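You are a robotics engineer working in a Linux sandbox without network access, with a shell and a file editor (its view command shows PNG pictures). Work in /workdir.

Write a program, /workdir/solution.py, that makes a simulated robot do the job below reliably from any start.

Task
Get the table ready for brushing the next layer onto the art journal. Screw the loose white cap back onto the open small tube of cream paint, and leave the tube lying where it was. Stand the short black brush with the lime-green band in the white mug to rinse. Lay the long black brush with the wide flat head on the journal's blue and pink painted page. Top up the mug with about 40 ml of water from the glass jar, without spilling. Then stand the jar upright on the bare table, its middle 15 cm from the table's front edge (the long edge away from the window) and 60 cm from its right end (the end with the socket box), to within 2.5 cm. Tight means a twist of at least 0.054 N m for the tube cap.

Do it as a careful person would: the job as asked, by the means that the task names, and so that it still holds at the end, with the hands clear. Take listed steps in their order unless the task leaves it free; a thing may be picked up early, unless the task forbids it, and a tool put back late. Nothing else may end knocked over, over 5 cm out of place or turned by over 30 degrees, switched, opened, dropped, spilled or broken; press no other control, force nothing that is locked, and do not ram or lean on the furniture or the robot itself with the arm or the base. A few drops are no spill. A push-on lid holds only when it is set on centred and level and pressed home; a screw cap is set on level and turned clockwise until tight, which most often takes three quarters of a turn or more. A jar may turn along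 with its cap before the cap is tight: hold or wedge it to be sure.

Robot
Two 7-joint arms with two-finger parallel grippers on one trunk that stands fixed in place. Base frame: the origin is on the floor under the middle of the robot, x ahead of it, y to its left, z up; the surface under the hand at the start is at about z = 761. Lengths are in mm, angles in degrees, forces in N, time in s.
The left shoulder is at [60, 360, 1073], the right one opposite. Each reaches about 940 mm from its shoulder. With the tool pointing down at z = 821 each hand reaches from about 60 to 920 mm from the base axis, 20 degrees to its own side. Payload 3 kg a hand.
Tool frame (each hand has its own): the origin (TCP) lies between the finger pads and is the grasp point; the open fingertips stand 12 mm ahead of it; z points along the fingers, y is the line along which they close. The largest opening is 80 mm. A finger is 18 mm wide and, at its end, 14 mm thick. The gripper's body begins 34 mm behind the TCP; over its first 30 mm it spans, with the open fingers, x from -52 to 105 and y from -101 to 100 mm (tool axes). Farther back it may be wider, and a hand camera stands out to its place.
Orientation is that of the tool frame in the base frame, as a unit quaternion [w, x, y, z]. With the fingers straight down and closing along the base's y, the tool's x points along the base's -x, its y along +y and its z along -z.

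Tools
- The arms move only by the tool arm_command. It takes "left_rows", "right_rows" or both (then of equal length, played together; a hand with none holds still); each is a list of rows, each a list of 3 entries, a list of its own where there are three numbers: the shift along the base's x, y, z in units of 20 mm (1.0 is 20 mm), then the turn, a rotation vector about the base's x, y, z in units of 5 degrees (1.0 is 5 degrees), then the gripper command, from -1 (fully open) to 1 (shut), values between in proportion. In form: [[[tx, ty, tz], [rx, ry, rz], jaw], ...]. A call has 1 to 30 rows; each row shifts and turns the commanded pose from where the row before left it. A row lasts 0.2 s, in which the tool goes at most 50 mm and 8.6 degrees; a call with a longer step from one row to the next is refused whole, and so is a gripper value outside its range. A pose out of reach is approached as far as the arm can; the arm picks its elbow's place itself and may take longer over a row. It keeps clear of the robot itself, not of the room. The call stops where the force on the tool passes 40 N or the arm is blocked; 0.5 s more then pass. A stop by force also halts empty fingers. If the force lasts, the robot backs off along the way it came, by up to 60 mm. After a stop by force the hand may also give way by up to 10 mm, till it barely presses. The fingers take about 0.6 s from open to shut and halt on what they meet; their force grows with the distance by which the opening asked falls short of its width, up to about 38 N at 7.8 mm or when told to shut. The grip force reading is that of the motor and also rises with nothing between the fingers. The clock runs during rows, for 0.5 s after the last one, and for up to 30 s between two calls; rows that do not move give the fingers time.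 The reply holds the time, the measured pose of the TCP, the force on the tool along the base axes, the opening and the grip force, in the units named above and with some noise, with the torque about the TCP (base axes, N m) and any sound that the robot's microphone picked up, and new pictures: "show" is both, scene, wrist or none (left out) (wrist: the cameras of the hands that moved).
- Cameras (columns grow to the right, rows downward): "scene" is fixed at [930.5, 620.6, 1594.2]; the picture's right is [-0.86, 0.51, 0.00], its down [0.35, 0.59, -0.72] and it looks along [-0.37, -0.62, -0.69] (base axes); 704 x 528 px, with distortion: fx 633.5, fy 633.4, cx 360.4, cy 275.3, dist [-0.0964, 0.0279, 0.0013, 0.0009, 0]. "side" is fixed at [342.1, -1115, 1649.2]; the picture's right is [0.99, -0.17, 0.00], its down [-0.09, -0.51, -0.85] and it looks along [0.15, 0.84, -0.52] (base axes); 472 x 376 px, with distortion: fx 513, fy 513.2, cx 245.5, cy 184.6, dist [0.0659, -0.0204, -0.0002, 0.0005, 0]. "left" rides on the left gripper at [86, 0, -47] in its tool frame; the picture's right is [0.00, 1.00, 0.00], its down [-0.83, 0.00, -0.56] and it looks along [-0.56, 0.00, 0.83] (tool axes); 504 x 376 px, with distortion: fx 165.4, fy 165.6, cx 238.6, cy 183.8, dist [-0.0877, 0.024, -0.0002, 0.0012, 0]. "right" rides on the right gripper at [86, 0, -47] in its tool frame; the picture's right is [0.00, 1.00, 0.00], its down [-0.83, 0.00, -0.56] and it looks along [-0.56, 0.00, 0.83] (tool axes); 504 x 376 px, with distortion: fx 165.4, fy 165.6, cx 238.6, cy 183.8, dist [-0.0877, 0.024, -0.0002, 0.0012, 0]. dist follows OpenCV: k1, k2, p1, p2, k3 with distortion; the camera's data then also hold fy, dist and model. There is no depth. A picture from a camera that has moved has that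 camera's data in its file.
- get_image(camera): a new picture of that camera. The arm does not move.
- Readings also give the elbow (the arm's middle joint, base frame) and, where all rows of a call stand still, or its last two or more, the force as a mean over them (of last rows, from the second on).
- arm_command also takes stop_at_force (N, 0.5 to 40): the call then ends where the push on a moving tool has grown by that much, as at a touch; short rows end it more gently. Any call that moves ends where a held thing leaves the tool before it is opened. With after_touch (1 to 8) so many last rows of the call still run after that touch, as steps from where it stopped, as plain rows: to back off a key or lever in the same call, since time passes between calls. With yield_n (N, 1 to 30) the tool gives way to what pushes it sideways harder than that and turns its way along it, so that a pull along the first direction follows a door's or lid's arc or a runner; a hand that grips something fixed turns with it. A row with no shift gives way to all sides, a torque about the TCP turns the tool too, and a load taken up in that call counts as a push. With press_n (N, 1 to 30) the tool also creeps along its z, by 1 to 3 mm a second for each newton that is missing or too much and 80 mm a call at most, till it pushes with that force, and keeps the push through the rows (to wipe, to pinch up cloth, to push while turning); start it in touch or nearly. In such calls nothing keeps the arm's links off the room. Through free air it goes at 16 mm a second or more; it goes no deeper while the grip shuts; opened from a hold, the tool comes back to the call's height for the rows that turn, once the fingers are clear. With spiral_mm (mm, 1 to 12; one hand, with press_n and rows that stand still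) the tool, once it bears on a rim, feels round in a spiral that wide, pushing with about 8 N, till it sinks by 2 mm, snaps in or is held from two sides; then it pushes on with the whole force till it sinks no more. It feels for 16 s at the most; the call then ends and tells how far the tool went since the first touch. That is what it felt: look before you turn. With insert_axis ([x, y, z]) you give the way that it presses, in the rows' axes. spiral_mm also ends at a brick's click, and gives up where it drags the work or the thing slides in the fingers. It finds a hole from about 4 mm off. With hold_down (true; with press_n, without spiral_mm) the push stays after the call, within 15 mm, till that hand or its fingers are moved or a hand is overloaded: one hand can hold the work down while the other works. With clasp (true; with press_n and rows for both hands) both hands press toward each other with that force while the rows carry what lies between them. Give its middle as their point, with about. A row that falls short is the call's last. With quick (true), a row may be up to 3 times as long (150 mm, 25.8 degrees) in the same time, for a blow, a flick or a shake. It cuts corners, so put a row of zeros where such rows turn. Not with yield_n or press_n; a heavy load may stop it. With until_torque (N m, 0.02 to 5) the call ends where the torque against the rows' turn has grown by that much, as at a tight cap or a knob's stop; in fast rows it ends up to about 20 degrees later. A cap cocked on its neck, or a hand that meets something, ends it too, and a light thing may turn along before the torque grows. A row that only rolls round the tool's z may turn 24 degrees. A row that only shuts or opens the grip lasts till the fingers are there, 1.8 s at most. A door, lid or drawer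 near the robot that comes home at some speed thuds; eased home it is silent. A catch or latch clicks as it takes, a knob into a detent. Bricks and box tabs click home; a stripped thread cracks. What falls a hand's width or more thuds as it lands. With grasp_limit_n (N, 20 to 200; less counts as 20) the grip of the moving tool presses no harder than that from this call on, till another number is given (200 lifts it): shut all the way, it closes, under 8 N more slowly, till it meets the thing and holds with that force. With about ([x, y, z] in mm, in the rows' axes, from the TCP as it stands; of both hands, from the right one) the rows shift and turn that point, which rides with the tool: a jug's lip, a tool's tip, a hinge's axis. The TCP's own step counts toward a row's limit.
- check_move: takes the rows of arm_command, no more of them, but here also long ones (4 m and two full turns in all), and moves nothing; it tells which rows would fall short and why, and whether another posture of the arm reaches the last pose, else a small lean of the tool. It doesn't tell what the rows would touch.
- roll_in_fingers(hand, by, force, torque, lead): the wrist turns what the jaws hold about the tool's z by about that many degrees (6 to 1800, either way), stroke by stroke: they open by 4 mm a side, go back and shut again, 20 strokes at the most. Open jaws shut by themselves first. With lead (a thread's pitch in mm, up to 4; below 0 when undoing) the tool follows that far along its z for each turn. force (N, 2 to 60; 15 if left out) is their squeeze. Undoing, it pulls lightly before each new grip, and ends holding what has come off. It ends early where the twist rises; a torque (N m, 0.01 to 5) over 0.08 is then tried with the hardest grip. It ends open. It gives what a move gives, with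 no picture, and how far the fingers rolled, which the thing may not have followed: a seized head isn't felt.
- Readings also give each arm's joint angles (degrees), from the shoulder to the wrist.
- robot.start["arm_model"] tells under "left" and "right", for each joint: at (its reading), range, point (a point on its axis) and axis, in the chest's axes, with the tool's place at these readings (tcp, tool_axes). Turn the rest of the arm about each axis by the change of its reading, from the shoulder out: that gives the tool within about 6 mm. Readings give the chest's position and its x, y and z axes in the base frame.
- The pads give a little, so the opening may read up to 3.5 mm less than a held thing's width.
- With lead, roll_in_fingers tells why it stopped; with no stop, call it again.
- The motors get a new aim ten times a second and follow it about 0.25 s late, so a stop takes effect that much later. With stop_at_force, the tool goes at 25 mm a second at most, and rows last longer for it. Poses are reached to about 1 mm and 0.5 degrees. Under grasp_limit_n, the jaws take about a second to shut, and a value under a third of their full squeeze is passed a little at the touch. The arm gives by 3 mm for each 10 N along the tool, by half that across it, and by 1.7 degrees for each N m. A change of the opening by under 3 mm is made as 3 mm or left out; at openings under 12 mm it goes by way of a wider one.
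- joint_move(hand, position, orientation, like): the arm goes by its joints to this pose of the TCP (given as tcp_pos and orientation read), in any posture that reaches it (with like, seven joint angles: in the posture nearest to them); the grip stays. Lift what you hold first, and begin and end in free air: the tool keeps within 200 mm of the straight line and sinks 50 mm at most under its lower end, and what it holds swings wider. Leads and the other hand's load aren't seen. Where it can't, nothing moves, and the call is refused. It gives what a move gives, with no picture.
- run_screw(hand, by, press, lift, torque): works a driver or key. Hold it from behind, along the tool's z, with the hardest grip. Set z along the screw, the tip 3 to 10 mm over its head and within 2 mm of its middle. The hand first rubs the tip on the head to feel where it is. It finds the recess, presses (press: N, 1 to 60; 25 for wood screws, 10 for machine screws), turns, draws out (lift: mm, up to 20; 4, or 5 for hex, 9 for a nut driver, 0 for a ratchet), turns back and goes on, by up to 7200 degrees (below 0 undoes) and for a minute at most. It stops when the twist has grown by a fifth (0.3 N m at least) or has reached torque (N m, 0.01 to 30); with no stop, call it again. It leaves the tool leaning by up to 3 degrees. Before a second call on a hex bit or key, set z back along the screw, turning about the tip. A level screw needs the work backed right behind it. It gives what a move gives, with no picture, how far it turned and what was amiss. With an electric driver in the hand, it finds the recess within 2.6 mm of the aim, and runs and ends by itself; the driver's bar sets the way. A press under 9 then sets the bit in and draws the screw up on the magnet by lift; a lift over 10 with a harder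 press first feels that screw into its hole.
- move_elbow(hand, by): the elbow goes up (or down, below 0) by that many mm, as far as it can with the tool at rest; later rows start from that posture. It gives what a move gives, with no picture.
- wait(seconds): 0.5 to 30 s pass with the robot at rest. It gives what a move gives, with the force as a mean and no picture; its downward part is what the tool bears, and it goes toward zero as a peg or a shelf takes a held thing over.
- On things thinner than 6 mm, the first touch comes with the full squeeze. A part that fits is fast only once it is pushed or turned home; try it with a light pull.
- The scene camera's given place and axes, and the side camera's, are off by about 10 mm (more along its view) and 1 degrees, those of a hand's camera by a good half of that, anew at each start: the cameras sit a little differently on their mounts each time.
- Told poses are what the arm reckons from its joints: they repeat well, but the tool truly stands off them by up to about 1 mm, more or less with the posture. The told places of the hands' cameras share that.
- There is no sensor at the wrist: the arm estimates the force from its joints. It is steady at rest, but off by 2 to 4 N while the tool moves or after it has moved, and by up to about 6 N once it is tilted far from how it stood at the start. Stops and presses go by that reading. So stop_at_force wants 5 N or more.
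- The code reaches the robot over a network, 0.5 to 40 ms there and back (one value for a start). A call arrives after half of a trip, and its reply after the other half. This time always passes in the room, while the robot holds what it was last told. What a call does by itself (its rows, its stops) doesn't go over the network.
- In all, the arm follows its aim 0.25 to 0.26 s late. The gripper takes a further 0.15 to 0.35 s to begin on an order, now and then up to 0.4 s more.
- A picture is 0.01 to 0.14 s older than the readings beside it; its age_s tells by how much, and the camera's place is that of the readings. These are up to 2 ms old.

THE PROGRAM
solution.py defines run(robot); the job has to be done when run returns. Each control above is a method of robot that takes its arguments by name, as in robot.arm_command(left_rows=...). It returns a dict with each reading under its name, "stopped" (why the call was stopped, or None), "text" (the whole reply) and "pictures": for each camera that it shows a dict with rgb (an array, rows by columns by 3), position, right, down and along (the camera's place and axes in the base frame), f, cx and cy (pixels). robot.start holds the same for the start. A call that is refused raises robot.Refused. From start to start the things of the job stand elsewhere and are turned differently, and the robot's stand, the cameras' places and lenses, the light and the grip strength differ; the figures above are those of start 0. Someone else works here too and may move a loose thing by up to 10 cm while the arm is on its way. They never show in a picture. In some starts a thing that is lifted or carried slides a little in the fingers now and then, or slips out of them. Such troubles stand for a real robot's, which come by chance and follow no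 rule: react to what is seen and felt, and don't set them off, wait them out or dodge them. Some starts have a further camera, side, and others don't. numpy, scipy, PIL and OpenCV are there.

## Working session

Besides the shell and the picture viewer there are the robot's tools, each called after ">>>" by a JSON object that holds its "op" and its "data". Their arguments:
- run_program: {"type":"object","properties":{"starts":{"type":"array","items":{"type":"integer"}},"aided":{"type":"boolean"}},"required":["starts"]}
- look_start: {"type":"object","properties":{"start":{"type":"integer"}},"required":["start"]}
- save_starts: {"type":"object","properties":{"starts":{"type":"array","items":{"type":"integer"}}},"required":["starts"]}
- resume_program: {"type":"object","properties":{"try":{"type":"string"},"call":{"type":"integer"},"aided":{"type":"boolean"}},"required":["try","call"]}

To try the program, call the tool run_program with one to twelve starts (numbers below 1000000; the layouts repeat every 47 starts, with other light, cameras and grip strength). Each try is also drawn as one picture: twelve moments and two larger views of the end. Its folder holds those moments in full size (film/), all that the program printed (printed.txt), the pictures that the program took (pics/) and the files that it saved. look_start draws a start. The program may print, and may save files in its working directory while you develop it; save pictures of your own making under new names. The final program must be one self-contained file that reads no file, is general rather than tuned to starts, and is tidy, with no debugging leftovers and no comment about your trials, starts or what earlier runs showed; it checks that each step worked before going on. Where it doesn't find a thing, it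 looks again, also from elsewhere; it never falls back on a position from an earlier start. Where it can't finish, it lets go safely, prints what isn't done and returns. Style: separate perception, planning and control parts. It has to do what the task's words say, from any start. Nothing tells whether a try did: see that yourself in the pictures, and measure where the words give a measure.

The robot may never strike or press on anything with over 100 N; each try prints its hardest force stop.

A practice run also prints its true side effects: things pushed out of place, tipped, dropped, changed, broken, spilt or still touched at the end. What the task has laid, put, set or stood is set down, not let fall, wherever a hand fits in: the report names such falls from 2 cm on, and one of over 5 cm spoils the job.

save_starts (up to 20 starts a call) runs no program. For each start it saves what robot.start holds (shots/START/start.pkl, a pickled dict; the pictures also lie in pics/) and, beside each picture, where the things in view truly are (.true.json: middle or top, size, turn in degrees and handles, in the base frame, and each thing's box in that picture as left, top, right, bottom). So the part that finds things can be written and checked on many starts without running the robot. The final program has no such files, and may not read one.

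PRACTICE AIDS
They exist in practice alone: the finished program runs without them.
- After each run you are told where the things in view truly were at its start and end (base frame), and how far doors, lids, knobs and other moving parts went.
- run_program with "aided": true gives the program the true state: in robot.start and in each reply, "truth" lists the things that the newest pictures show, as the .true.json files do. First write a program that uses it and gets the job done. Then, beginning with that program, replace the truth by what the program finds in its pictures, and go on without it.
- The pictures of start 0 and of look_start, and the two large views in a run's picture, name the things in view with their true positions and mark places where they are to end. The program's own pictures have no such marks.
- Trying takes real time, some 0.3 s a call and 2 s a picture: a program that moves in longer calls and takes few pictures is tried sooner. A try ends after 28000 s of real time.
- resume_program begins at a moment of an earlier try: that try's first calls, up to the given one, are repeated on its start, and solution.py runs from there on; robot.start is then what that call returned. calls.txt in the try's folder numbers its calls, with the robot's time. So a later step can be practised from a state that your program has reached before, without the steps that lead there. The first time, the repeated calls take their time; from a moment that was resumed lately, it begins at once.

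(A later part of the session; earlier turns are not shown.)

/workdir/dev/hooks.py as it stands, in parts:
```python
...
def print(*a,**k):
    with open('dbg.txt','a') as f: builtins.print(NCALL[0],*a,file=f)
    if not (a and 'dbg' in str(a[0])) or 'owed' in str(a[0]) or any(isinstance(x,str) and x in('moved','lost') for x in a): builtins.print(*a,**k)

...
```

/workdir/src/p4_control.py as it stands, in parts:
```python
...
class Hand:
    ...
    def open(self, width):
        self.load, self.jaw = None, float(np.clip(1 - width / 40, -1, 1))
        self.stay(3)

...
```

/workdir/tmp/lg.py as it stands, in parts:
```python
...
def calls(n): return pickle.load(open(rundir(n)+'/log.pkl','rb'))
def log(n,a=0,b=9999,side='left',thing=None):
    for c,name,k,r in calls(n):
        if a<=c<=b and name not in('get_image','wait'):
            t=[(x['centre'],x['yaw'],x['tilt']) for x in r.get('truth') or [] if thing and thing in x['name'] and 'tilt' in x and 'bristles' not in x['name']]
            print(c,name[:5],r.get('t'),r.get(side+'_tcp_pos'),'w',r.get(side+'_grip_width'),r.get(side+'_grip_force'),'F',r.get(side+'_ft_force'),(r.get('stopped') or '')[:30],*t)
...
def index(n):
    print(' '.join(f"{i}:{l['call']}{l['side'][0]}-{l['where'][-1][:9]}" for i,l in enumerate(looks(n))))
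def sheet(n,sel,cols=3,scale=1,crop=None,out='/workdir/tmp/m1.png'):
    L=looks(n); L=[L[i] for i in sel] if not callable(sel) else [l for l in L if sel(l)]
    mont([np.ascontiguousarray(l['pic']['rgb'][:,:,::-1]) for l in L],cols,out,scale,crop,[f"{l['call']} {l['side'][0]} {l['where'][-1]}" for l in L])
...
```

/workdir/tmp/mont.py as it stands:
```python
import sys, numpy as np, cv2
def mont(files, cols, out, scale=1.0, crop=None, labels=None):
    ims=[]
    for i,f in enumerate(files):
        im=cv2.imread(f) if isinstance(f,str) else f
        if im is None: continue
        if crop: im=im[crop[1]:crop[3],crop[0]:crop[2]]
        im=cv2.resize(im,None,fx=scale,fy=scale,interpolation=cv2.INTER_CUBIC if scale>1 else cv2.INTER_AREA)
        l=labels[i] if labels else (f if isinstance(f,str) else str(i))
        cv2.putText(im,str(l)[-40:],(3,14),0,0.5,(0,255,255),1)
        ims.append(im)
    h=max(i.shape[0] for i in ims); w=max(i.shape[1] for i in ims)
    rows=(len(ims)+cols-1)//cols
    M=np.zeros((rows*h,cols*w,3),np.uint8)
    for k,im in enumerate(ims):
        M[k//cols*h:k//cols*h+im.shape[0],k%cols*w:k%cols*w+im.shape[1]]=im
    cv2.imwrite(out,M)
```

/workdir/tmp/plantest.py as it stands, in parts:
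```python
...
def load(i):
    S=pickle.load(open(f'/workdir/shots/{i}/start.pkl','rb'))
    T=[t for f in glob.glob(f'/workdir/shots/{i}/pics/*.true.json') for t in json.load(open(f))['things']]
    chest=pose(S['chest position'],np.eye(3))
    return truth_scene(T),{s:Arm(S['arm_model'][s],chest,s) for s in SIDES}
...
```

>>> {"op": "run_program", "data": {"starts": [35,36,37], "aided": true}}

```text
start 35: the program ran to its end; ended at 487 s after 277 calls; force stops 0; side effects: none; picture: runs/048_start35/film.png
truly, at the start (base frame, mm): small cream paint tube middle [430.0, 80.0, 772.0], turned -90.0 degrees; lime-banded brush middle [534.0, -90.0, 766.0], turned 4.0 degrees; rinsing mug middle [931.0, -61.0, 810.0], turned 7.0 degrees; wide flat brush middle [652.0, -308.0, 767.0], turned -2.0 degrees; art journal middle [667.0, 22.0, 766.0], turned -89.0 degrees; water jar middle [859.0, -312.0, 825.0], turned 22.0 degrees; table front top [345.0, 0.0, 760.0], turned -90.0 degrees; pink grid ruler middle [524.0, 129.0, 762.0], turned -91.0 degrees; clip lever middle [670.0, 101.0, 777.0], turned to -1.5 degrees (shut -31.0, open 30.0); cream paint dab middle [589.0, -162.0, 765.0], slid to -0.0 (shut 0.0, open 1.0); peach paint dab middle [615.0, -168.0, 765.0], slid to -0.0 (shut 0.0, open 1.0); bulldog clip middle [669.0, 110.0, 769.0], turned -89.0 degrees; large pink paint tube middle [682.0, 187.0, 774.0], turned -82.0 degrees; pink paint dab middle [636.0, -171.0, 765.0], slid to -0.0 (shut 0.0, open 1.0)
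truly, at the end (base frame, mm): small cream paint tube middle [430.0, 77.0, 772.0], turned -90.0 degrees; lime-banded brush middle [934.0, -54.0, 848.0], turned -93.0 degrees; rinsing mug middle [931.0, -61.0, 810.0], turned 7.0 degrees; wide flat brush middle [659.0, 16.0, 777.0], turned 29.0 degrees; art journal middle [667.0, 22.0, 766.0], turned -89.0 degrees; water jar middle [371.0, -247.0, 824.0], turned 120.0 degrees; table front top [345.0, 0.0, 760.0], turned -90.0 degrees; white canvas board middle [562.0, 530.0, 761.0], turned -87.0 degrees; large white paint tube middle [578.0, 666.0, 773.0], turned -91.0 degrees
truly, parts that move: clip lever turns from -31 (shut) to 30 (open) degrees: -1.5 at the start, -31 to -1.5 on the way, -31 at the end; cream paint dab slides from 0 (shut) to 1 (open) mm: -0 at the start, -0 to -0 on the way, -0 at the end; peach paint dab slides from 0 (shut) to 1 (open) mm: -0 at the start, -0 to -0 on the way, -0 at the end; pink paint dab slides from 0 (shut) to 1 (open) mm: -0 at the start, -0 to -0 on the way, -0 at the end; painted page turns from 0 (shut) to 180 (open) degrees: -0 at the start, -0 to -0 on the way, -0 at the end; lime-banded brush bristles turns from -45 (shut) to 45 (open) degrees: 0.1 at the start, -4.7 to 0.1 on the way, -0.1 at the end; wooden bristle brush bristles turns from -45 (shut) to 45 (open) degrees: 0 at the start, 0 to 0 on the way, 0 at the end; red paint dab slides from 0 (shut) to 1 (open) mm: -0 at the start, -0 to -0 on the way, -0 at the end
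  dbg follow relocate mug lost Spot(x=933.0999999999999, y=-79.3, yaw=96.0)
  STOP 92 roll_in_fingers the twist at the wrist rose to the torque asked for
  dbg follow relocate mug lost Spot(x=933.0999999999999, y=-79.3, yaw=96.0)
  dbg owed 40.0 217.2
  dbg owed -2.5 174.7
all done
cpu 50

start 36: the program ran to its end; ended at 541 s after 305 calls; force stops 0; side effects: none; picture: runs/048_start36/film.png
truly, at the start (base frame, mm): small cream paint tube middle [430.0, 130.0, 772.0], turned -90.0 degrees; lime-banded brush middle [883.0, 6.0, 766.0], turned 160.0 degrees; rinsing mug middle [911.0, -185.0, 810.0], turned -145.0 degrees; wide flat brush middle [597.0, -191.0, 767.0], turned 0.0 degrees; art journal middle [667.0, 72.0, 766.0], turned -89.0 degrees; water jar middle [631.0, -270.0, 825.0], turned -57.0 degrees; table front top [345.0, 50.0, 760.0], turned -90.0 degrees; heat tool switch middle [736.0, -421.0, 816.0], slid to 0.0 (shut 0.0, open 12.0); large pink paint tube middle [682.0, 237.0, 774.0], turned -82.0 degrees; clip lever middle [670.0, 151.0, 777.0], turned to -1.5 degrees (shut -31.0, open 30.0); tube cap middle [743.0, 208.0, 779.0], turned 100.0 degrees; large peach paint tube middle [686.0, 290.0, 774.0], turned -90.0 degrees; bulldog clip middle [669.0, 160.0, 769.0], turned -89.0 degrees; nozzle cap middle [774.0, 251.0, 783.0], turned -82.0 degrees; wide flat brush bristles middle [712.0, -192.0, 766.0], turned to 0.1 degrees (shut -45.0, open 45.0); nozzle cap middle [780.0, 290.0, 783.0], turned -90.0 degrees
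truly, at the end (base frame, mm): small cream paint tube middle [424.0, 128.0, 772.0], turned -90.0 degrees; lime-banded brush middle [918.0, -184.0, 843.0], turned 145.0 degrees; rinsing mug middle [911.0, -185.0, 810.0], turned -145.0 degrees; wide flat brush middle [657.0, 72.0, 777.0], turned 25.0 degrees; art journal middle [667.0, 72.0, 766.0], turned -89.0 degrees; water jar middle [371.0, -196.0, 824.0], turned -109.0 degrees; table front top [345.0, 50.0, 760.0], turned -90.0 degrees; white canvas board middle [562.0, 580.0, 761.0], turned -87.0 degrees
truly, parts that move: heat tool switch slides from 0 (shut) to 12 (open) mm: 0 at the start, 0 to 0 on the way, 0 at the end; clip lever turns from -31 (shut) to 30 (open) degrees: -1.5 at the start, -31 to -1.5 on the way, -31 at the end; wide flat brush bristles turns from -45 (shut) to 45 (open) degrees: 0.1 at the start, -1.2 to 0.1 on the way, 0.1 at the end; painted page turns from 0 (shut) to 180 (open) degrees: -0 at the start, -0 to -0 on the way, -0 at the end; lime-banded brush bristles turns from -45 (shut) to 45 (open) degrees: 0.1 at the start, -0.5 to 0.1 on the way, -0.5 at the end; cream paint dab slides from 0 (shut) to 1 (open) mm: -0 at the start, -0 to -0 on the way, -0 at the end; peach paint dab slides from 0 (shut) to 1 (open) mm: -0 at the start, -0 to -0 on the way, -0 at the end; pink paint dab slides from 0 (shut) to 1 (open) mm: -0 at the start, -0 to -0 on the way, -0 at the end
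  STOP 92 roll_in_fingers the twist at the wrist rose to the torque asked for
  dbg follow relocate mug lost Spot(x=899.5999999999999, y=-170.3, yaw=-51.0)
  dbg owed 40.0 176.5
  dbg owed -0.7 135.8
all done
cpu 55

start 37: the program ran to its end; ended at 864 s after 454 calls; force stops 0; side effects: none; picture: runs/048_start37/film.png
truly, at the start (base frame, mm): small cream paint tube middle [430.0, 180.0, 772.0], turned -90.0 degrees; lime-banded brush middle [638.0, 29.0, 766.0], turned 1.0 degrees; rinsing mug middle [859.0, 18.0, 810.0], turned 89.0 degrees; wide flat brush middle [629.0, -155.0, 767.0], turned -3.0 degrees; art journal middle [667.0, 122.0, 766.0], turned -89.0 degrees; water jar middle [918.0, -212.0, 825.0], turned -74.0 degrees; table front top [345.0, 100.0, 760.0], turned -90.0 degrees; pink grid ruler middle [524.0, 229.0, 762.0], turned -91.0 degrees; clip lever middle [670.0, 201.0, 777.0], turned to -1.5 degrees (shut -31.0, open 30.0); heat tool switch middle [736.0, -371.0, 816.0], slid to 0.0 (shut 0.0, open 12.0); bulldog clip middle [669.0, 210.0, 769.0], turned -89.0 degrees; large pink paint tube middle [682.0, 287.0, 774.0], turned -82.0 degrees; painted page middle [667.0, 123.0, 771.0], turned to -0.0 degrees (shut 0.0, open 180.0); ribbon offcut middle [573.0, 371.0, 762.0], its own corners [[555.0, 388.0, 762.0], [578.0, 350.0, 762.0], [591.0, 355.0, 762.0], [568.0, 393.0, 762.0]], 100% lying open; tube cap middle [743.0, 258.0, 779.0], turned 100.0 degrees; large peach paint tube middle [686.0, 340.0, 774.0], turned -90.0 degrees
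truly, at the end (base frame, mm): small cream paint tube middle [429.0, 179.0, 772.0], turned -90.0 degrees; lime-banded brush middle [638.0, 29.0, 766.0], turned 1.0 degrees; rinsing mug middle [859.0, 18.0, 810.0], turned 89.0 degrees; wide flat brush middle [629.0, -155.0, 767.0], turned -3.0 degrees; art journal middle [667.0, 122.0, 766.0], turned -89.0 degrees; water jar middle [918.0, -212.0, 825.0], turned -74.0 degrees; table front top [345.0, 100.0, 760.0], turned -90.0 degrees; white canvas board middle [562.0, 630.0, 761.0], turned -87.0 degrees; ribbon offcut middle [573.0, 371.0, 762.0], its own corners [[555.0, 388.0, 762.0], [578.0, 350.0, 762.0], [591.0, 355.0, 762.0], [568.0, 393.0, 762.0]], 100% lying open
truly, parts that move: clip lever turns from -31 (shut) to 30 (open) degrees: -1.5 at the start, -1.5 to -1.5 on the way, -1.5 at the end; heat tool switch slides from 0 (shut) to 12 (open) mm: 0 at the start, 0 to 0 on the way, 0 at the end; painted page turns from 0 (shut) to 180 (open) degrees: -0 at the start, -0 to -0 on the way, -0 at the end; cream paint dab slides from 0 (shut) to 1 (open) mm: -0 at the start, -0 to -0 on the way, -0 at the end; lime-banded brush bristles turns from -45 (shut) to 45 (open) degrees: 0.1 at the start, 0.1 to 0.1 on the way, 0.1 at the end; peach paint dab slides from 0 (shut) to 1 (open) mm: -0 at the start, -0 to -0 on the way, -0 at the end; pink paint dab slides from 0 (shut) to 1 (open) mm: -0 at the start, -0 to -0 on the way, -0 at the end; red paint dab slides from 0 (shut) to 1 (open) mm: -0 at the start, -0 to -0 on the way, -0 at the end
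  STOP 61 arm_command stopped in row 12 (right hand): the held thing left the tool; the commanded pose is now the measured one
trouble: the cap slipped out of the fingers
  dbg follow relocate mug lost Spot(x=876.7, y=17.7, yaw=-180.0)
  SOUND 142 heard: thud
  STOP 142 arm_command stopped in row 18 (right hand): the held thing left the tool; the commanded pose is now the measured one
trouble: the cap slipped out of the fingers
  dbg follow relocate mug lost Spot(x=876.7, y=17.7, yaw=-180.0)
  dbg follow relocate mug lost Spot(x=876.4000000000001, y=18.0, yaw=-180.0)
  dbg follow relocate mug lost Spot(x=876.4000000000001, y=18.0, yaw=-180.0)
  STOP 247 roll_in_fingers it has come off its thread and is still held
trouble: the cap did not run down its thread
trouble: the right hand fell short of its goal
trouble: the right hand fell short of its goal
trouble: the right hand fell short of its goal
trouble: the right hand fell short of its goal
trouble: the right hand fell short of its goal
trouble: the right hand fell short of its goal
trouble: the right hand fell short of its goal
trouble: the right hand fell short of its goal
trouble: the right hand fell short of its goal
  SOUND 265 heard: thud
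  STOP 265 arm_command stopped in row 4 (right hand): the held thing left the tool; the commanded pose is now the measured one
  SOUND 266 heard: thud
trouble: the cap slipped out of the fingers
  dbg follow relocate mug lost Spot(x=876.4000000000001, y=18.0, yaw=-180.0)
trouble: there is no safe way for the cap
trouble: there is no safe way for the cap
trouble: there is no safe way for the cap
not done: screw the cap onto the tube; stand the short brush in the mug; lay the long brush on the page; top up the mug and stand the jar in its place
cpu 112
```

```bash
cd /workdir; sed -n 323,397p src/p4_control.py; sed -n 346,428p src/p3_planning.py
```

```text
    # ---- the cap

    def cap_tube(self):
        scene, turner, holder = self.scene, self.hands["right"], self.hands["left"]
        if scene.capped:
            if scene.things["tube"].differs(self.tube_home, 12, 10):
                self.shift_tube_home()
            return
        if self.tube_home is not None and plan_tube_grip(holder.arm, scene) is None:
            self.shift_tube_home()
        _, route = self.fetch("cap", lambda: plan_cap_grip(turner.arm, scene), 30, 38)
        turner.glide(route.poses["waiting"], shift=25.0)
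        _, route = self.fetch("tube", lambda: plan_tube_grip(holder.arm, scene), 30, 46)
        turner.check_load()
        holder.glide(*(route.poses[stage] for stage in ("turned", "tipped", "shown")), shift=20.0, spin=5.0)
        self.set_cap_on_neck(turner, holder)
        self.screw_on(turner, holder)
        self.put_tube_home(holder)

    def set_cap_on_neck(self, turner, holder):
        """Looks at the neck from three sides and lowers the cap onto it."""
        guess = carried(holder.pose, NECK_IN_HAND[None])[0]
        stops, views = neck_viewpoints(guess), []
        turner.glide(shifted(turner.pose, UP * (stops[0, 2, 3] + 25 - turner.pose[2, 3])), shifted(stops[0], UP * 25), shift=30.0)
        for stop in stops:
            turner.glide(stop)
            views.append(self.look(turner))
        holder.check_load()
        neck = find_neck(views, guess)
        if neck is None:
            raise Mishap("the tube's neck cannot be made out")
        touching = pose(neck + UP * (CAP_GRIP_HEIGHT - 1.5), CAPPING_AXES)
        turner.glide(shifted(touching, UP * 16), shifted(touching, UP * 7), shift=12.0)
        turner.feel(shifted(touching, -UP * 12), slow=19)
        turner.stay(5, press_n=6)

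    def screw_on(self, turner, holder):
        cap, turner.load = turner.load, None
        reply = turner.call("roll_in_fingers", hand=turner.side, by=720, force=20, torque=CAP_TORQUE, lead=CAP_LEAD)
        if "torque" not in (reply["stopped"] or "") or reply["fingers rolled"] < 250:
            turner.call("roll_in_fingers", hand=turner.side, by=-720, force=20, lead=-CAP_LEAD)
            turner.shut()
            turner.load = cap
            turner.glide(shifted(turner.pose, UP * 30), shift=5.0)
            raise Mishap("the cap did not run down its thread")
        self.scene.capped = True
        turner.open(70)
        turner.glide(shifted(turner.pose, UP * 40))
        holder.check_load()

    def put_cap_down(self, hand):
        waiting = waiting_pose(self.scene)
        height = max(hand.pose[2, 3] + 30, waiting[2, 3])
        hand.glide(shifted(hand.pose, UP * 30), shifted(waiting, UP * (height - waiting[2, 3])), waiting, shift=25.0)
        hand.feel(shifted(waiting, UP * (TABLE + CAP_GRIP_HEIGHT - waiting[2, 3])), slow=10)
        hand.open(56)
        hand.glide(waiting)

    def shift_tube_home(self):
        self.put_tube_home(self.fetch("tube", lambda: plan_tube_shift(self.arms, self.scene, self.tube_home), 30, 46)[0])

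    def put_tube_home(self, hand):
        self.make_way_for(hand)
        route = plan_tube_return(hand.arm, self.scene, hand.pose, hand.posture, hand.load.held, self.tube_home)
        if route is None:
            route = plan_tube_laying(hand.arm, self.scene, hand.load.held, self.tube_home)
            self.enter(route, "tube")
        hand.glide(*(route.poses[stage] for stage in ("tipped", "turned", "above", "near") if stage in route.poses),
                   shift=20.0, spin=5.0)
        hand.feel(shifted(route.poses["final"], -UP * 2), slow=16)
        hand.open(66)
        hand.glide(route.poses["near"], shift=20.0)
        hand.glide(shifted(route.poses["near"], UP * 60))
        self.confirm("tube", hand, self.tube_home, 12, [self.look(hand)])



def waiting_pose(scene):
    """Where the right hand waits with the cap, low over the bare table."""
    return pose([scene.jar_goal.x + 25, -190, TABLE + 55], tool_axes(40))


def neck_viewpoints(neck):
    """Tool poses from which the camera sees the upright neck past the held cap."""
    axes = tool_axes(CAPPING_YAW + np.array([-60.0, 55, 0]))
    return pose(neck - axes @ [30.0, 0, 34], axes)


def plan_cap_grip(arm, scene):
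    yaw, = combinations(np.arange(-120.0, 181, 15))
    grips = pose(scene.things["cap"].point(TABLE + CAP_GRIP_HEIGHT), tool_axes(yaw))
    poses = descent(arm, grips, shifted(grips, UP * 45))
    neck = np.array([scene.jar_goal.x + 60, 60, TABLE + 200])
    later = {"waiting": waiting_pose(scene)} | {f"view {i}": stop for i, stop in enumerate(neck_viewpoints(neck))}
    poses |= {"lifted": poses["near"]} | {name: np.tile(stop, (len(yaw), 1, 1)) for name, stop in later.items()}
    return cheapest([feasible_routes(Options(arm, poses, np.abs(yaw - 20) / 180, 56, "final"), Relief(scene, ["cap"]))])


def tube_grip(scene, tube):
    return pose(tube.point(TABLE + TUBE_GRIP_HEIGHT, TUBE_GRIP_AHEAD), tool_axes(tube.yaw, TUBE_SLOPE))


def tube_transfer(level, other, round_about):
    """Two poses between a hold of the level tube and another hold of it, and the cost of that way round."""
    yaw = yaw_of(level[:, :3, 1]) - 90
    way = wrap(yaw_of(other[:, :3, 1]) - 90 - yaw)
    way = way - 360 * np.sign(way) * round_about
    pitch = np.degrees(np.arccos((-other[:, 2, 2]).clip(-1, 1)))
    turned, tipped = (pose((level + share * (other - level))[:, :3, 3] * [1, 1, 0] + UP * height[:, None], tool_axes(yaw + share * way, lean))
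                      for share, lean, height in ((0.45, TUBE_SLOPE, level[:, 2, 3] + 15), (0.8, pitch / 2, other[:, 2, 3])))
    return turned, tipped, np.where(np.abs(way) < 300, np.abs(way) / 180, np.inf)


def tube_options(arm, poses, cost, held):
    """Routes with the tube; held is the tool's pose as seen from the plain grip of tube_grip."""
    held = np.broadcast_to(held, (len(cost), 4, 4))
    crimp = carried(np.linalg.inv(held), np.array([[TUBE_GRIP_AHEAD + TUBE_LENGTH / 2, y, 0] for y in (-26, 0, 26)]))
    return Options(arm, poses, cost, 66, "final", crimp, ("lifted", "turned", "tipped", "shown"), {"held": held})


def plan_tube_grip(arm, scene):
    """Takes the tube and holds it neck up over the bare table, the fingers towards the other arm."""
    x, y, height, yaw, round_about = combinations([60.0, 20, 100], [0.0, 60, 120], [150.0, 175, 200], [-90.0, -75, -105], [0, 1])
    shown = pose(np.stack([scene.jar_goal.x + x, y, TABLE + height], -1), tool_axes(yaw, 90))
    grips = np.tile(tube_grip(scene, scene.things["tube"]), (len(x), 1, 1))
    near = shifted(grips, UP * 55)
    turned, tipped, cost = tube_transfer(near, shown, round_about)
    poses = descent(arm, grips, near) | {"lifted": near, "turned": turned, "tipped": tipped, "shown": shown}
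    cost = cost + np.abs(x - 60) / 80 + np.abs(y - 40) / 150 + (height - 150) / 60 + np.abs(yaw + 90) / 30
    return cheapest([feasible_routes(tube_options(arm, poses, cost, np.eye(4)), Relief(scene, ["tube"]))])


def plan_tube_return(arm, scene, start, posture, held, home):
    starts, finals = np.tile(start @ np.linalg.inv(held), (2, 1, 1)), np.tile(tube_grip(scene, home), (2, 1, 1))
    near = shifted(finals, UP * 55)
    turned, tipped, cost = tube_transfer(near, starts, np.arange(2))
    poses = {"start": starts, "tipped": tipped, "turned": turned, "near": near, "final": finals}
    options = tube_options(arm, {name: plain @ held for name, plain in poses.items()}, cost, held)
    return cheapest([feasible_routes(options, Relief(scene, ["tube"]), posture)])


def plan_tube_laying(arm, scene, held, home):
    """Brings the held tube down to its home from travel height."""
    finals = (tube_grip(scene, home) @ held)[None]
    options = tube_options(arm, descent(arm, finals, shifted(finals, UP * 55)), np.zeros(1), held)
    return cheapest([feasible_routes(options, Relief(scene, ["tube"]))])


def plan_tube_shift(arms, scene, home):
    """Takes a strayed tube in any way that lets the hand lay it back at its home."""
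    lean, roll = combinations([0.0, 18, -18, 33, -33], [0.0, 180])
    held = pose(-UP * np.abs(lean)[:, None] / 10, turn([0, 1, 0], lean) @ turn(UP, roll))
    grips, relief, routes = tube_grip(scene, scene.things["tube"]) @ held, Relief(scene, ["tube"]), []
    for arm in arms.values():
        poses = descent(arm, grips, shifted(grips, UP * 55)) | {"lifted": shifted(grips, UP * 55)}
        routes += feasible_routes(tube_options(arm, poses, np.abs(lean) / 20, held), relief)
    return with_sequel(routes, lambda route: posture_kind(route, "lifted"),
                       lambda route: plan_tube_return(arms[route.side], scene, route.poses["lifted"], route.postures["lifted"],
```

```bash
cd /workdir; awk '$1>=50 && $1<=275' runs/048_start37/dbg.txt | grep -v "best_fit" | cut -c1-170; python - <<'E'
import sys; sys.path.insert(0,'tmp')
from lg import *
o=None
for c,name,k,r in calls('48_37'):
    for x in r.get('truth') or []:
        if x['name']=='tube cap' and 33<max(x['size'])<40 and min(x['size'])>17 and sorted(x['size'])[1]>33:
            s=(x['centre'],x['yaw'],x.get('tilt'))
            if s!=o: print(c,name[:5],r.get('t'),*s,r.get('right_tcp_pos'),r.get('right_grip_width'))
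            o=s
E
```

```text
58   dbg fetch feel right -0.6
59   dbg fetch shut right 34.5 19.2
61   STOP 61 arm_command stopped in row 12 (right hand): the held thing left the tool; the commanded pose is now the measured one
62 trouble: the cap slipped out of the fingers
121   dbg fetch feel right -0.5
122   dbg fetch shut right 35.4 18.8
134   dbg follow relocate mug lost Spot(x=876.7, y=17.7, yaw=-180.0)
137   dbg fetch feel left -0.6
138   dbg fetch shut left 39.8 18.9
142   SOUND 142 heard: thud
142   STOP 142 arm_command stopped in row 18 (right hand): the held thing left the tool; the commanded pose is now the measured one
143 trouble: the cap slipped out of the fingers
149   dbg put_tube_home feel left 3.3
154   dbg follow relocate mug lost Spot(x=876.7, y=17.7, yaw=-180.0)
212   dbg fetch feel right 0.4
213   dbg fetch shut right 35.2 20.0
222   dbg follow relocate mug lost Spot(x=876.4000000000001, y=18.0, yaw=-180.0)
225   dbg follow relocate mug lost Spot(x=876.4000000000001, y=18.0, yaw=-180.0)
228   dbg fetch feel left 0.5
229   dbg fetch shut left 39.8 18.6
242   dbg set_cap_on_neck find_neck [ 0.2 -0.6  0.8]
244   dbg set_cap_on_neck feel right 12.3
246   dbg screw_on call 720.0
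247   STOP 247 roll_in_fingers it has come off its thread and is still held
247   dbg screw_on call -170.0
248   dbg screw_on shut right 35.2 18.8
249 trouble: the cap did not run down its thread
251 trouble: the right hand fell short of its goal
252 trouble: the right hand fell short of its goal
253 trouble: the right hand fell short of its goal
254 trouble: the right hand fell short of its goal
256 trouble: the right hand fell short of its goal
258 trouble: the right hand fell short of its goal
260 trouble: the right hand fell short of its goal
262 trouble: the right hand fell short of its goal
264 trouble: the right hand fell short of its goal
265   SOUND 265 heard: thud
265   STOP 265 arm_command stopped in row 4 (right hand): the held thing left the tool; the commanded pose is now the measured one
266   SOUND 266 heard: thud
266 trouble: the cap slipped out of the fingers
271   dbg put_tube_home feel left 2.3
2 joint 3.2 [400.0, 40.0, 769.0] -90.0 0 [349.9, -529.8, 1110.9] 80.0
59 arm_c 102.7 [400.0, 41.0, 770.0] -90.0 0 [399.6, 40.8, 774.0] 34.5
60 arm_c 104.6 [400.0, 41.0, 815.0] -90.0 0 [399.6, 40.7, 819.6] 34.5
61 arm_c 107.5 [401.0, -182.0, 769.0] -76.0 0 [396.5, -189.9, 816.3] 29.4
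122 arm_c 210.3 [401.0, -182.0, 770.0] -76.0 0 [401.7, -181.5, 774.0] 35.4
123 arm_c 212.2 [400.0, -181.0, 815.0] -76.0 1 [400.6, -181.0, 819.5] 35.4
124 arm_c 213.9 [397.0, -190.0, 811.0] -51.0 0 [397.1, -189.7, 815.5] 35.4
126 arm_c 222.3 [397.0, -190.0, 812.0] -51.0 0 [396.9, -189.8, 815.9] 35.4
129 arm_c 225.2 [397.0, -190.0, 811.0] -51.0 0 [397.0, -189.9, 815.9] 35.4
130 wait 226.2 [397.0, -190.0, 812.0] -51.0 0 [396.9, -189.9, 815.9] 35.4
132 arm_c 227.7 [397.0, -190.0, 811.0] -51.0 0 [397.0, -189.9, 815.9] 35.4
133 wait 228.7 [397.0, -190.0, 812.0] -51.0 0 [396.9, -189.9, 815.9] 35.4
139 arm_c 238.8 [397.0, -190.0, 811.0] -51.0 0 [396.9, -189.8, 815.9] 35.4
140 arm_c 245.3 [397.0, -190.0, 812.0] -51.0 0 [396.9, -189.8, 816.0] 35.4
142 arm_c 252.5 [404.0, 23.0, 769.0] -68.0 180 [440.1, 14.1, 1018.8] 17.0
213 arm_c 379.1 [404.0, 24.0, 770.0] -68.0 180 [403.4, 24.0, 775.0] 35.2
214 arm_c 381.1 [405.0, 23.0, 813.0] -68.0 180 [404.2, 23.1, 818.7] 35.2
215 arm_c 383.8 [396.0, -189.0, 811.0] -43.0 180 [395.7, -189.8, 815.9] 35.2
216 joint 389.9 [396.0, -190.0, 811.0] -43.0 180 [395.8, -190.0, 815.9] 35.2
223 arm_c 396.8 [396.0, -189.0, 811.0] -43.0 180 [395.8, -189.9, 815.9] 35.2
224 wait 397.8 [396.0, -190.0, 811.0] -43.0 180 [395.8, -190.0, 815.9] 35.2
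233 arm_c 420.7 [455.0, 78.0, 1013.0] -43.0 180 [454.3, 77.9, 1018.5] 35.2
234 arm_c 421.4 [454.0, 78.0, 989.0] -43.0 180 [454.0, 77.4, 994.2] 35.2
235 wait 422.4 [454.0, 78.0, 988.0] -43.0 180 [454.2, 77.2, 993.8] 35.2
237 arm_c 426.3 [404.0, 71.0, 988.0] 72.0 180 [405.0, 70.9, 993.6] 35.2
240 arm_c 429.6 [426.0, 88.0, 988.0] 18.0 180 [425.7, 87.7, 993.9] 35.2
243 arm_c 432.4 [431.0, 58.0, 974.0] 17.0 180 [431.0, 57.5, 979.2] 35.2
244 arm_c 434.5 [431.0, 58.0, 967.0] 17.0 180 [431.7, 57.5, 972.7] 35.2
246 roll_ 489.6 [431.0, 57.0, 967.0] 17.0 179 [431.6, 57.8, 970.5] 54.5
247 roll_ 498.8 [430.0, 56.0, 973.0] -172.0 180 [429.7, 56.1, 976.6] 35.2
249 arm_c 502.2 [429.0, 56.0, 1004.0] -172.0 180 [429.5, 56.0, 1007.3] 35.2
250 arm_c 504.6 [420.0, -9.0, 1035.0] -138.0 180 [420.5, -9.4, 1037.7] 35.2
251 arm_c 505.6 [419.0, -9.0, 1001.0] -138.0 180 [418.7, -9.0, 1004.1] 35.2
252 arm_c 506.7 [418.0, -10.0, 1031.0] -138.0 180 [418.5, -10.1, 1034.8] 35.2
253 arm_c 507.8 [417.0, -11.0, 1061.0] -137.0 180 [417.3, -10.9, 1064.6] 35.2
254 arm_c 508.9 [417.0, -12.0, 1092.0] -136.0 180 [417.0, -12.4, 1095.2] 35.2
255 arm_c 510.0 [416.0, -14.0, 1121.0] -135.0 180 [416.4, -14.5, 1124.5] 35.2
256 arm_c 511.5 [415.0, -15.0, 1111.0] -135.0 180 [415.7, -15.0, 1114.0] 35.2
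257 arm_c 513.3 [415.0, -16.0, 1141.0] -135.0 180 [415.0, -16.3, 1144.1] 35.2
258 arm_c 514.4 [413.0, -16.0, 1109.0] -135.0 180 [413.1, -16.5, 1111.7] 35.2
259 arm_c 515.5 [414.0, -17.0, 1138.0] -134.0 180 [413.9, -17.2, 1141.8] 35.2
260 arm_c 516.5 [412.0, -17.0, 1106.0] -135.0 180 [412.2, -17.2, 1109.5] 35.2
261 arm_c 517.6 [412.0, -18.0, 1136.0] -134.0 180 [412.5, -17.8, 1139.0] 35.2
262 arm_c 519.1 [412.0, -18.0, 1124.0] -134.0 180 [412.0, -17.8, 1127.5] 35.2
263 arm_c 520.2 [412.0, -19.0, 1155.0] -134.0 180 [412.3, -19.2, 1157.7] 35.2
264 arm_c 521.2 [410.0, -20.0, 1121.0] -134.0 179 [410.5, -20.2, 1124.0] 35.2
265 arm_c 522.6 [409.0, -23.0, 825.0] -113.0 178 [410.9, -20.3, 1154.1] 25.3
266 wait 524.6 [408.0, -24.0, 778.0] -63.0 90 [411.0, -20.3, 1154.1] 0.0
```

```bash
cd /workdir; cat > tmp/capfalls.py <<'E'
import sys,glob,pickle,os
import numpy as np
n=0
for d in sorted(glob.glob('runs/*')):
    if int(d[5:8])<28 or not os.path.exists(d+'/log.pkl'): continue
    L=pickle.load(open(d+'/log.pkl','rb')); n+=1
    def cap(r):
        for x in r.get('truth') or []:
            if x['name']=='tube cap' and 33<max(x['size'])<40 and min(x['size'])>17 and sorted(x['size'])[1]>33: return x
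    ev=[int(l.split()[0]) for l in open(d+'/dbg.txt') if 'the cap sli' in l] if os.path.exists(d+'/dbg.txt') else []
    for e in ev:
        r=L[e-1][3]; after=next((cap(x[3]) for x in L[e+2:] if cap(x[3])),None)
        print(d[5:],e,r.get('right_tcp_pos'),after and (after['centre'],after.get('tilt')))
print(n)
E
python tmp/capfalls.py; python - <<'E'
import sys; sys.path.insert(0,'/workdir/tmp')
from lg import *
index('48_37')
E
```

```text
031_start13 62 [447.2, -102.7, 817.7] ([472.0, -109.0, 769.0], 0)
031_start16 81 [396.5, -190.3, 811.5] ([390.0, -195.0, 769.0], 0)
031_start5 225 [397.7, -190.1, 816.1] ([397.0, -191.0, 769.0], 0)
031_start5 371 [397.0, -189.1, 819.6] ([396.0, -192.0, 769.0], 0)
033_start33 62 [449.0, -140.8, 816.8] ([448.0, -101.0, 769.0], 0)
035_start61 62 [398.9, -86.1, 817.8] ([399.0, -53.0, 769.0], 0)
037_start77 62 [399.0, 58.2, 818.1] ([393.0, 105.0, 769.0], 0)
037_start80 62 [447.3, -117.1, 816.8] ([453.0, -81.0, 769.0], 0)
040_start107 62 [446.3, -180.4, 816.1] ([446.0, -143.0, 769.0], 0)
040_start107 143 [447.6, -189.5, 868.0] ([438.0, -193.0, 769.0], 0)
046_start200 104 [396.0, -189.4, 816.2] ([397.0, -165.0, 769.0], 0)
048_start37 62 [396.4, -190.0, 816.3] ([401.0, -182.0, 769.0], 0)
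048_start37 143 [440.1, 14.0, 1018.8] ([404.0, 23.0, 769.0], 180)
048_start37 266 [411.0, -20.3, 1154.1] ([408.0, -24.0, 778.0], 90)
158
0:6l-look_arou 1:9l-look_arou 2:12l-look_arou 3:15l-look_arou 4:20l-look_arou 5:27r-look_arou 6:30r-look_arou 7:33r-look_arou 8:36r-look_arou 9:39r-look_arou 10:44r-look_arou 11:49r-close_in 12:52r-close_in 13:55r-close_in 14:69l-look_arou 15:72l-look_arou 16:75l-look_arou 17:78l-look_arou 18:83l-look_arou 19:90r-look_arou 20:93r-look_arou 21:96r-look_arou 22:99r-look_arou 23:102r-look_arou 24:107r-look_arou 25:112r-close_in 26:115r-close_in 27:118r-close_in 28:128l-close_in 29:131l-close_in 30:134l-close_in 31:154l-put_tube_ 32:160l-look_arou 33:163l-look_arou 34:166l-look_arou 35:169l-look_arou 36:174l-look_arou 37:181r-look_arou 38:184r-look_arou 39:187r-look_arou 40:190r-look_arou 41:193r-look_arou 42:198r-look_arou 43:203r-close_in 44:206r-close_in 45:209r-close_in 46:219l-close_in 47:222l-close_in 48:225l-close_in 49:236r-set_cap_o 50:239r-set_cap_o 51:242r-set_cap_o 52:276l-put_tube_ 53:282l-look_arou 54:285l-look_arou 55:288l-look_arou 56:291l-look_arou 57:296l-look_arou 58:303r-look_arou 59:306r-look_arou 60:309r-look_arou 61:312r-look_arou 62:315r-look_arou 63:320r-look_arou 64:327l-look_arou 65:330l-look_arou 66:333l-look_arou 67:336l-look_arou 68:341l-look_arou 69:348r-look_arou 70:351r-look_arou 71:354r-look_arou 72:357r-look_arou 73:362r-look_arou 74:369l-look_arou 75:372l-look_arou 76:375l-look_arou 77:378l-look_arou 78:383l-look_arou 79:390r-look_arou 80:393r-look_arou 81:396r-look_arou 82:399r-look_arou 83:402r-look_arou 84:407r-look_arou 85:414l-look_arou 86:417l-look_arou 87:420l-look_arou 88:423l-look_arou 89:428l-look_arou 90:435r-look_arou 91:438r-look_arou 92:441r-look_arou 93:444r-look_arou 94:447r-look_arou 95:452r-look_arou
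```

```bash
cd /workdir; python - <<'E'
import sys; sys.path.insert(0,'/workdir/tmp')
from lg import *
sheet('48_37',[12,13,44,45,49,58],cols=3,scale=1.25)
E
grep -n "def cap_cues" -A22 src/p2*.py; grep -n "LOOKS = " -B12 -A14 src/p2*.py; grep -n "def evidence" -A32 src/p2*.py; sed -n 1,45p src/p3_planning.py; grep -n "cap" runs/048_start37/dbg.txt | grep best_fit
```

```text
src/p2b.py:43:def cap_cues(eye, gap):
src/p2b.py-44-    return [border(*drum_outline(eye, CAP_RADIUS - 0.3, CAP_HEIGHT - 1.5), PALE, gap),
src/p2b.py-45-            Cue(ring(9, CAP_HEIGHT), ring(CAP_RADIUS + 12, 6), PALE, 0.5)]
src/p2b.py-46-
src/p2b.py-47-
src/p2b.py-48-def tube_cues(eye, gap):
src/p2b.py-49-    along = np.linspace(-61, 46, 14)
src/p2b.py-50-    centres = along[:, None] * [1, 0, np.tan(np.radians(TUBE_SLOPE))] + UP * 10.5
src/p2b.py-51-    widths, depths = np.interp(along, [-65, 50], [23, TUBE_RADIUS]), np.interp(along, [-53, 0, 50], [1, 11.5, TUBE_RADIUS])
src/p2b.py-52-    stripe = points_at([-25, -10, 5, 20], -10, 0) + np.outer([14, 19, 23, 27], UP)
src/p2b.py-53-    return [flanks(eye, centres[:7], widths[:7], depths[:7], PALE, gap), flanks(eye, centres[7:], widths[7:], depths[7:], PALE, gap),
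src/p2b.py-54-            border(points_at(-65, np.linspace(-20, 20, 7), 1.5), -X_AXIS, PALE, gap),
src/p2b.py-55-            Cue(stripe, stripe * [1, -1, 1], TAN, 0.4)]
src/p2b.py-56-
src/p2b.py-57-
src/p2b.py-58-def handle_cue(eye, along, radii, height, gap):
src/p2b.py-59-    radii = np.interp(along, *radii)
src/p2b.py-60-    return flanks(eye, points_at(along, 0, height), radii, radii, DARK, gap, 2.0)
src/p2b.py-61-
src/p2b.py-62-
src/p2b.py-63-def lime_band_cues(eye, gap, stop, height=4.5):
src/p2b.py-64-    """The short brush's handle, from its end up to the stop."""
src/p2b.py-65-    band = points_at([-80, -77, -74], 0, height)
src/p2b.py-127-    aside: float = 0.0
src/p2b.py-128-
src/p2b.py-129-    @property
src/p2b.py-130-    def round(self):
src/p2b.py-131-        return self.length == self.width
src/p2b.py-132-
src/p2b.py-133-    def outside(self, offsets, yaw):
src/p2b.py-134-        """How far points lie outside the patch, given their offsets from its middle."""
src/p2b.py-135-        local = np.abs(np.abs(offsets @ turn(UP, yaw)[:2, :2]) - [0, self.aside])
src/p2b.py-136-        return np.linalg.norm(local, axis=-1) - self.width / 2 if self.round else (local - [self.length / 2, self.width / 2]).max(-1)
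src/p2b.py-137-
src/p2b.py-138-
src/p2b.py:139:LOOKS = {"page": Looks(page_cues, 0.3, BLUE, PAGE_HEIGHT, PAGE_LENGTH, 22, 16, aside=63),
src/p2b.py-140-         "mug": Looks(mug_cues, 0.35, DARK, MUG_HEIGHT, 76, 76, 5),
src/p2b.py-141-         "jar": Looks(jar_cues, 0.3, DARK, 20, 68, 68, 14),
src/p2b.py-142-         "tube": Looks(tube_cues, 0.52, PALE, 12, 118, 39, 10, -5),
src/p2b.py-143-         "cap": Looks(cap_cues, 0.55, PALE, 15, 34, 34, 10),
src/p2b.py-144-         "long brush": Looks(long_brush_cues, 0.44, DARK, 6, 168, 9, 6, -31),
src/p2b.py-145-         "short brush": Looks(short_brush_cues, 0.44, DARK, 4.5, 112, 7, 6, -14)}
src/p2b.py-146-
src/p2b.py-147-
src/p2b.py-148-# ---- finding things
src/p2b.py-149-
src/p2b.py-150-MOVED_REACH = 114.0
src/p2b.py-151-
src/p2b.py-152-
src/p2b.py-153-def evidence(views, cues, frames, spread=0.0):
src/p2b.py:153:def evidence(views, cues, frames, spread=0.0):
src/p2b.py-154-    """How well the views bear out the cues in each of the frames, from -1 to 1, and the share of them that is seen."""
src/p2b.py-155-    total = weight = seen = 0.0
src/p2b.py-156-    for view in views:
src/p2b.py-157-        eye = carried(np.linalg.inv(frames), view.centre[None])
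src/p2b.py-158-        pixel = float(np.linalg.norm(eye, axis=-1).mean()) / view.matrix[0, 0]
src/p2b.py-159-        parts = cues(eye, max(spread, 1.1 * pixel))
src/p2b.py-160-        pairs = [np.stack(np.broadcast_arrays(carried(frames, cue.more), carried(frames, cue.less))) for cue in parts]
src/p2b.py-161-        more, less = view.colours(np.concatenate(pairs, -2))
src/p2b.py-162-        counts = [pair.shape[-2] for pair in pairs]
src/p2b.py-163-        support = np.tanh(((more - less) * np.repeat([cue.tone for cue in parts], counts, 0)).sum(-1))
src/p2b.py-164-        shares = np.isfinite(support) * np.repeat([cue.weight / count for cue, count in zip(parts, counts)], counts)
src/p2b.py-165-        total = total + (np.nan_to_num(support) * shares).sum(-1) / pixel ** 2
src/p2b.py-166-        weight = weight + shares.sum(-1) / pixel ** 2
src/p2b.py-167-        seen = np.maximum(seen, shares.sum(-1) / sum(cue.weight for cue in parts))
src/p2b.py-168-    return total / np.maximum(weight, 1e-9) * np.minimum(1, seen / 0.4), seen
src/p2b.py-169-
src/p2b.py-170-
src/p2b.py-171-def climb(score, start, scales, steps):
src/p2b.py-172-    """Pattern search for the best parameters, by ever smaller steps; score takes parameter sets and the step."""
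src/p2b.py-173-    best = np.array(start, float)
src/p2b.py-174-    moves = np.stack(combinations(*[[0.0, -scale, scale] if scale else [0.0] for scale in scales]), -1)
src/p2b.py-175-    for step in steps:
src/p2b.py-176-        for _ in range(4):
src/p2b.py-177-            choice = int(np.argmax(score(best + moves * step, step)))
src/p2b.py-178-            best = best + moves[choice] * step
src/p2b.py-179-            if not choice:
src/p2b.py-180-                break
src/p2b.py-181-    return best
src/p2b.py-182-
src/p2b.py-183-
src/p2b.py-184-def top_view(views, grid, z, tone):
src/p2b.py-185-    """The tone that most views show on a level plane, each view taken against its own surroundings."""
# ======================================================================================
# Planning
# ======================================================================================

TRAVEL_HEIGHT = 330.0
FINGER_TIP, FINGER_HALF_WIDTH, FINGER_THICKNESS = 12.0, 9.0, 14.0
CAP_GRIP_HEIGHT, TUBE_GRIP_HEIGHT, TUBE_GRIP_AHEAD = 13.5, 14.5, 18.0
NECK_IN_HAND = np.array([TUBE_GRIP_AHEAD - TUBE_LENGTH / 2, 0.0, 1.2])
CAPPING_YAW = 100.0
CAPPING_AXES = tool_axes(CAPPING_YAW)
LEANING_TILT, LEANING = 20.0, {"back": 40.0, "least": 70.0}
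POURING_TILTS = {"brim": 38.0, "flowing": 62.0, "peak": 84.0}
ELBOW_SWING = np.array([-0.7, 0, 1, 0, -0.8, 0, 0])
PEERING_HEIGHT = 55.0
WEIR_RATE, WEIR_HOLDS_BACK = 0.00206, 6.0
JAR_GRIP_HEIGHT, JAR_NECK_GRIP_HEIGHT, JAR_LIFTS = 84.0, 124.5, (34.0, 115.0)


def box_points(low, high, spacing):
    axes = [np.linspace(a, b, int(np.ceil((b - a) / spacing)) + 1) for a, b in zip(low, high)]
    points = np.stack(combinations(*axes), -1)
    return points[((points == low) | (points == high)).any(1)]


HAND_BODY = np.vstack([box_points([-24, -102, -100], [24, 102, -34], 24),
                       box_points([-52, -22, -85], [-26, 22, -34], 26),
                       box_points([62, -24, -95], [106, 24, -34], 24)]
                      + [ring(52, z, 12) for z in (-110, -140, -170)])
ARM_BALL = np.vstack([ring(62, 0, 12), ring(44, -44, 8), [[0, 0, -62]]])
JAR_SHELL = np.vstack([ring(JAR_RADIUS, z, 16) for z in (0, 24, 48, 72, 96)]
                      + [ring(JAR_NECK, z, 16) for z in (112, JAR_HEIGHT)])


def finger_points(opening):
    inner = opening / 2
    one = np.vstack([box_points([-FINGER_HALF_WIDTH, inner, -8], [FINGER_HALF_WIDTH, inner + FINGER_THICKNESS, FINGER_TIP], 10),
                     box_points([-10, inner, -34], [10, inner + 26, -20], 20)])
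    return np.vstack([one, one * [1, -1, 1]])


POURING_HAND = np.vstack([HAND_BODY, finger_points(2 * JAR_RADIUS)])


class Arm:
    """Kinematics of one arm, for many postures at once."""
5:44   dbg take_in best_fit cap [400.3  38.9   0. ] 0.71
17:107   dbg take_in best_fit cap [ 401.7 -182.3    0. ] 0.8
38:198   dbg take_in best_fit cap [404.4  22.3   0. ] 0.71
78:320   dbg take_in best_fit cap [685.2 340.7   0. ] 0.5
83:362   dbg take_in best_fit cap [684.1 340.3   0. ] 0.55
91:407   dbg take_in best_fit cap [687.4 340.7   0. ] 0.49
99:452   dbg take_in best_fit cap [687.1 340.7   0. ] 0.49
```

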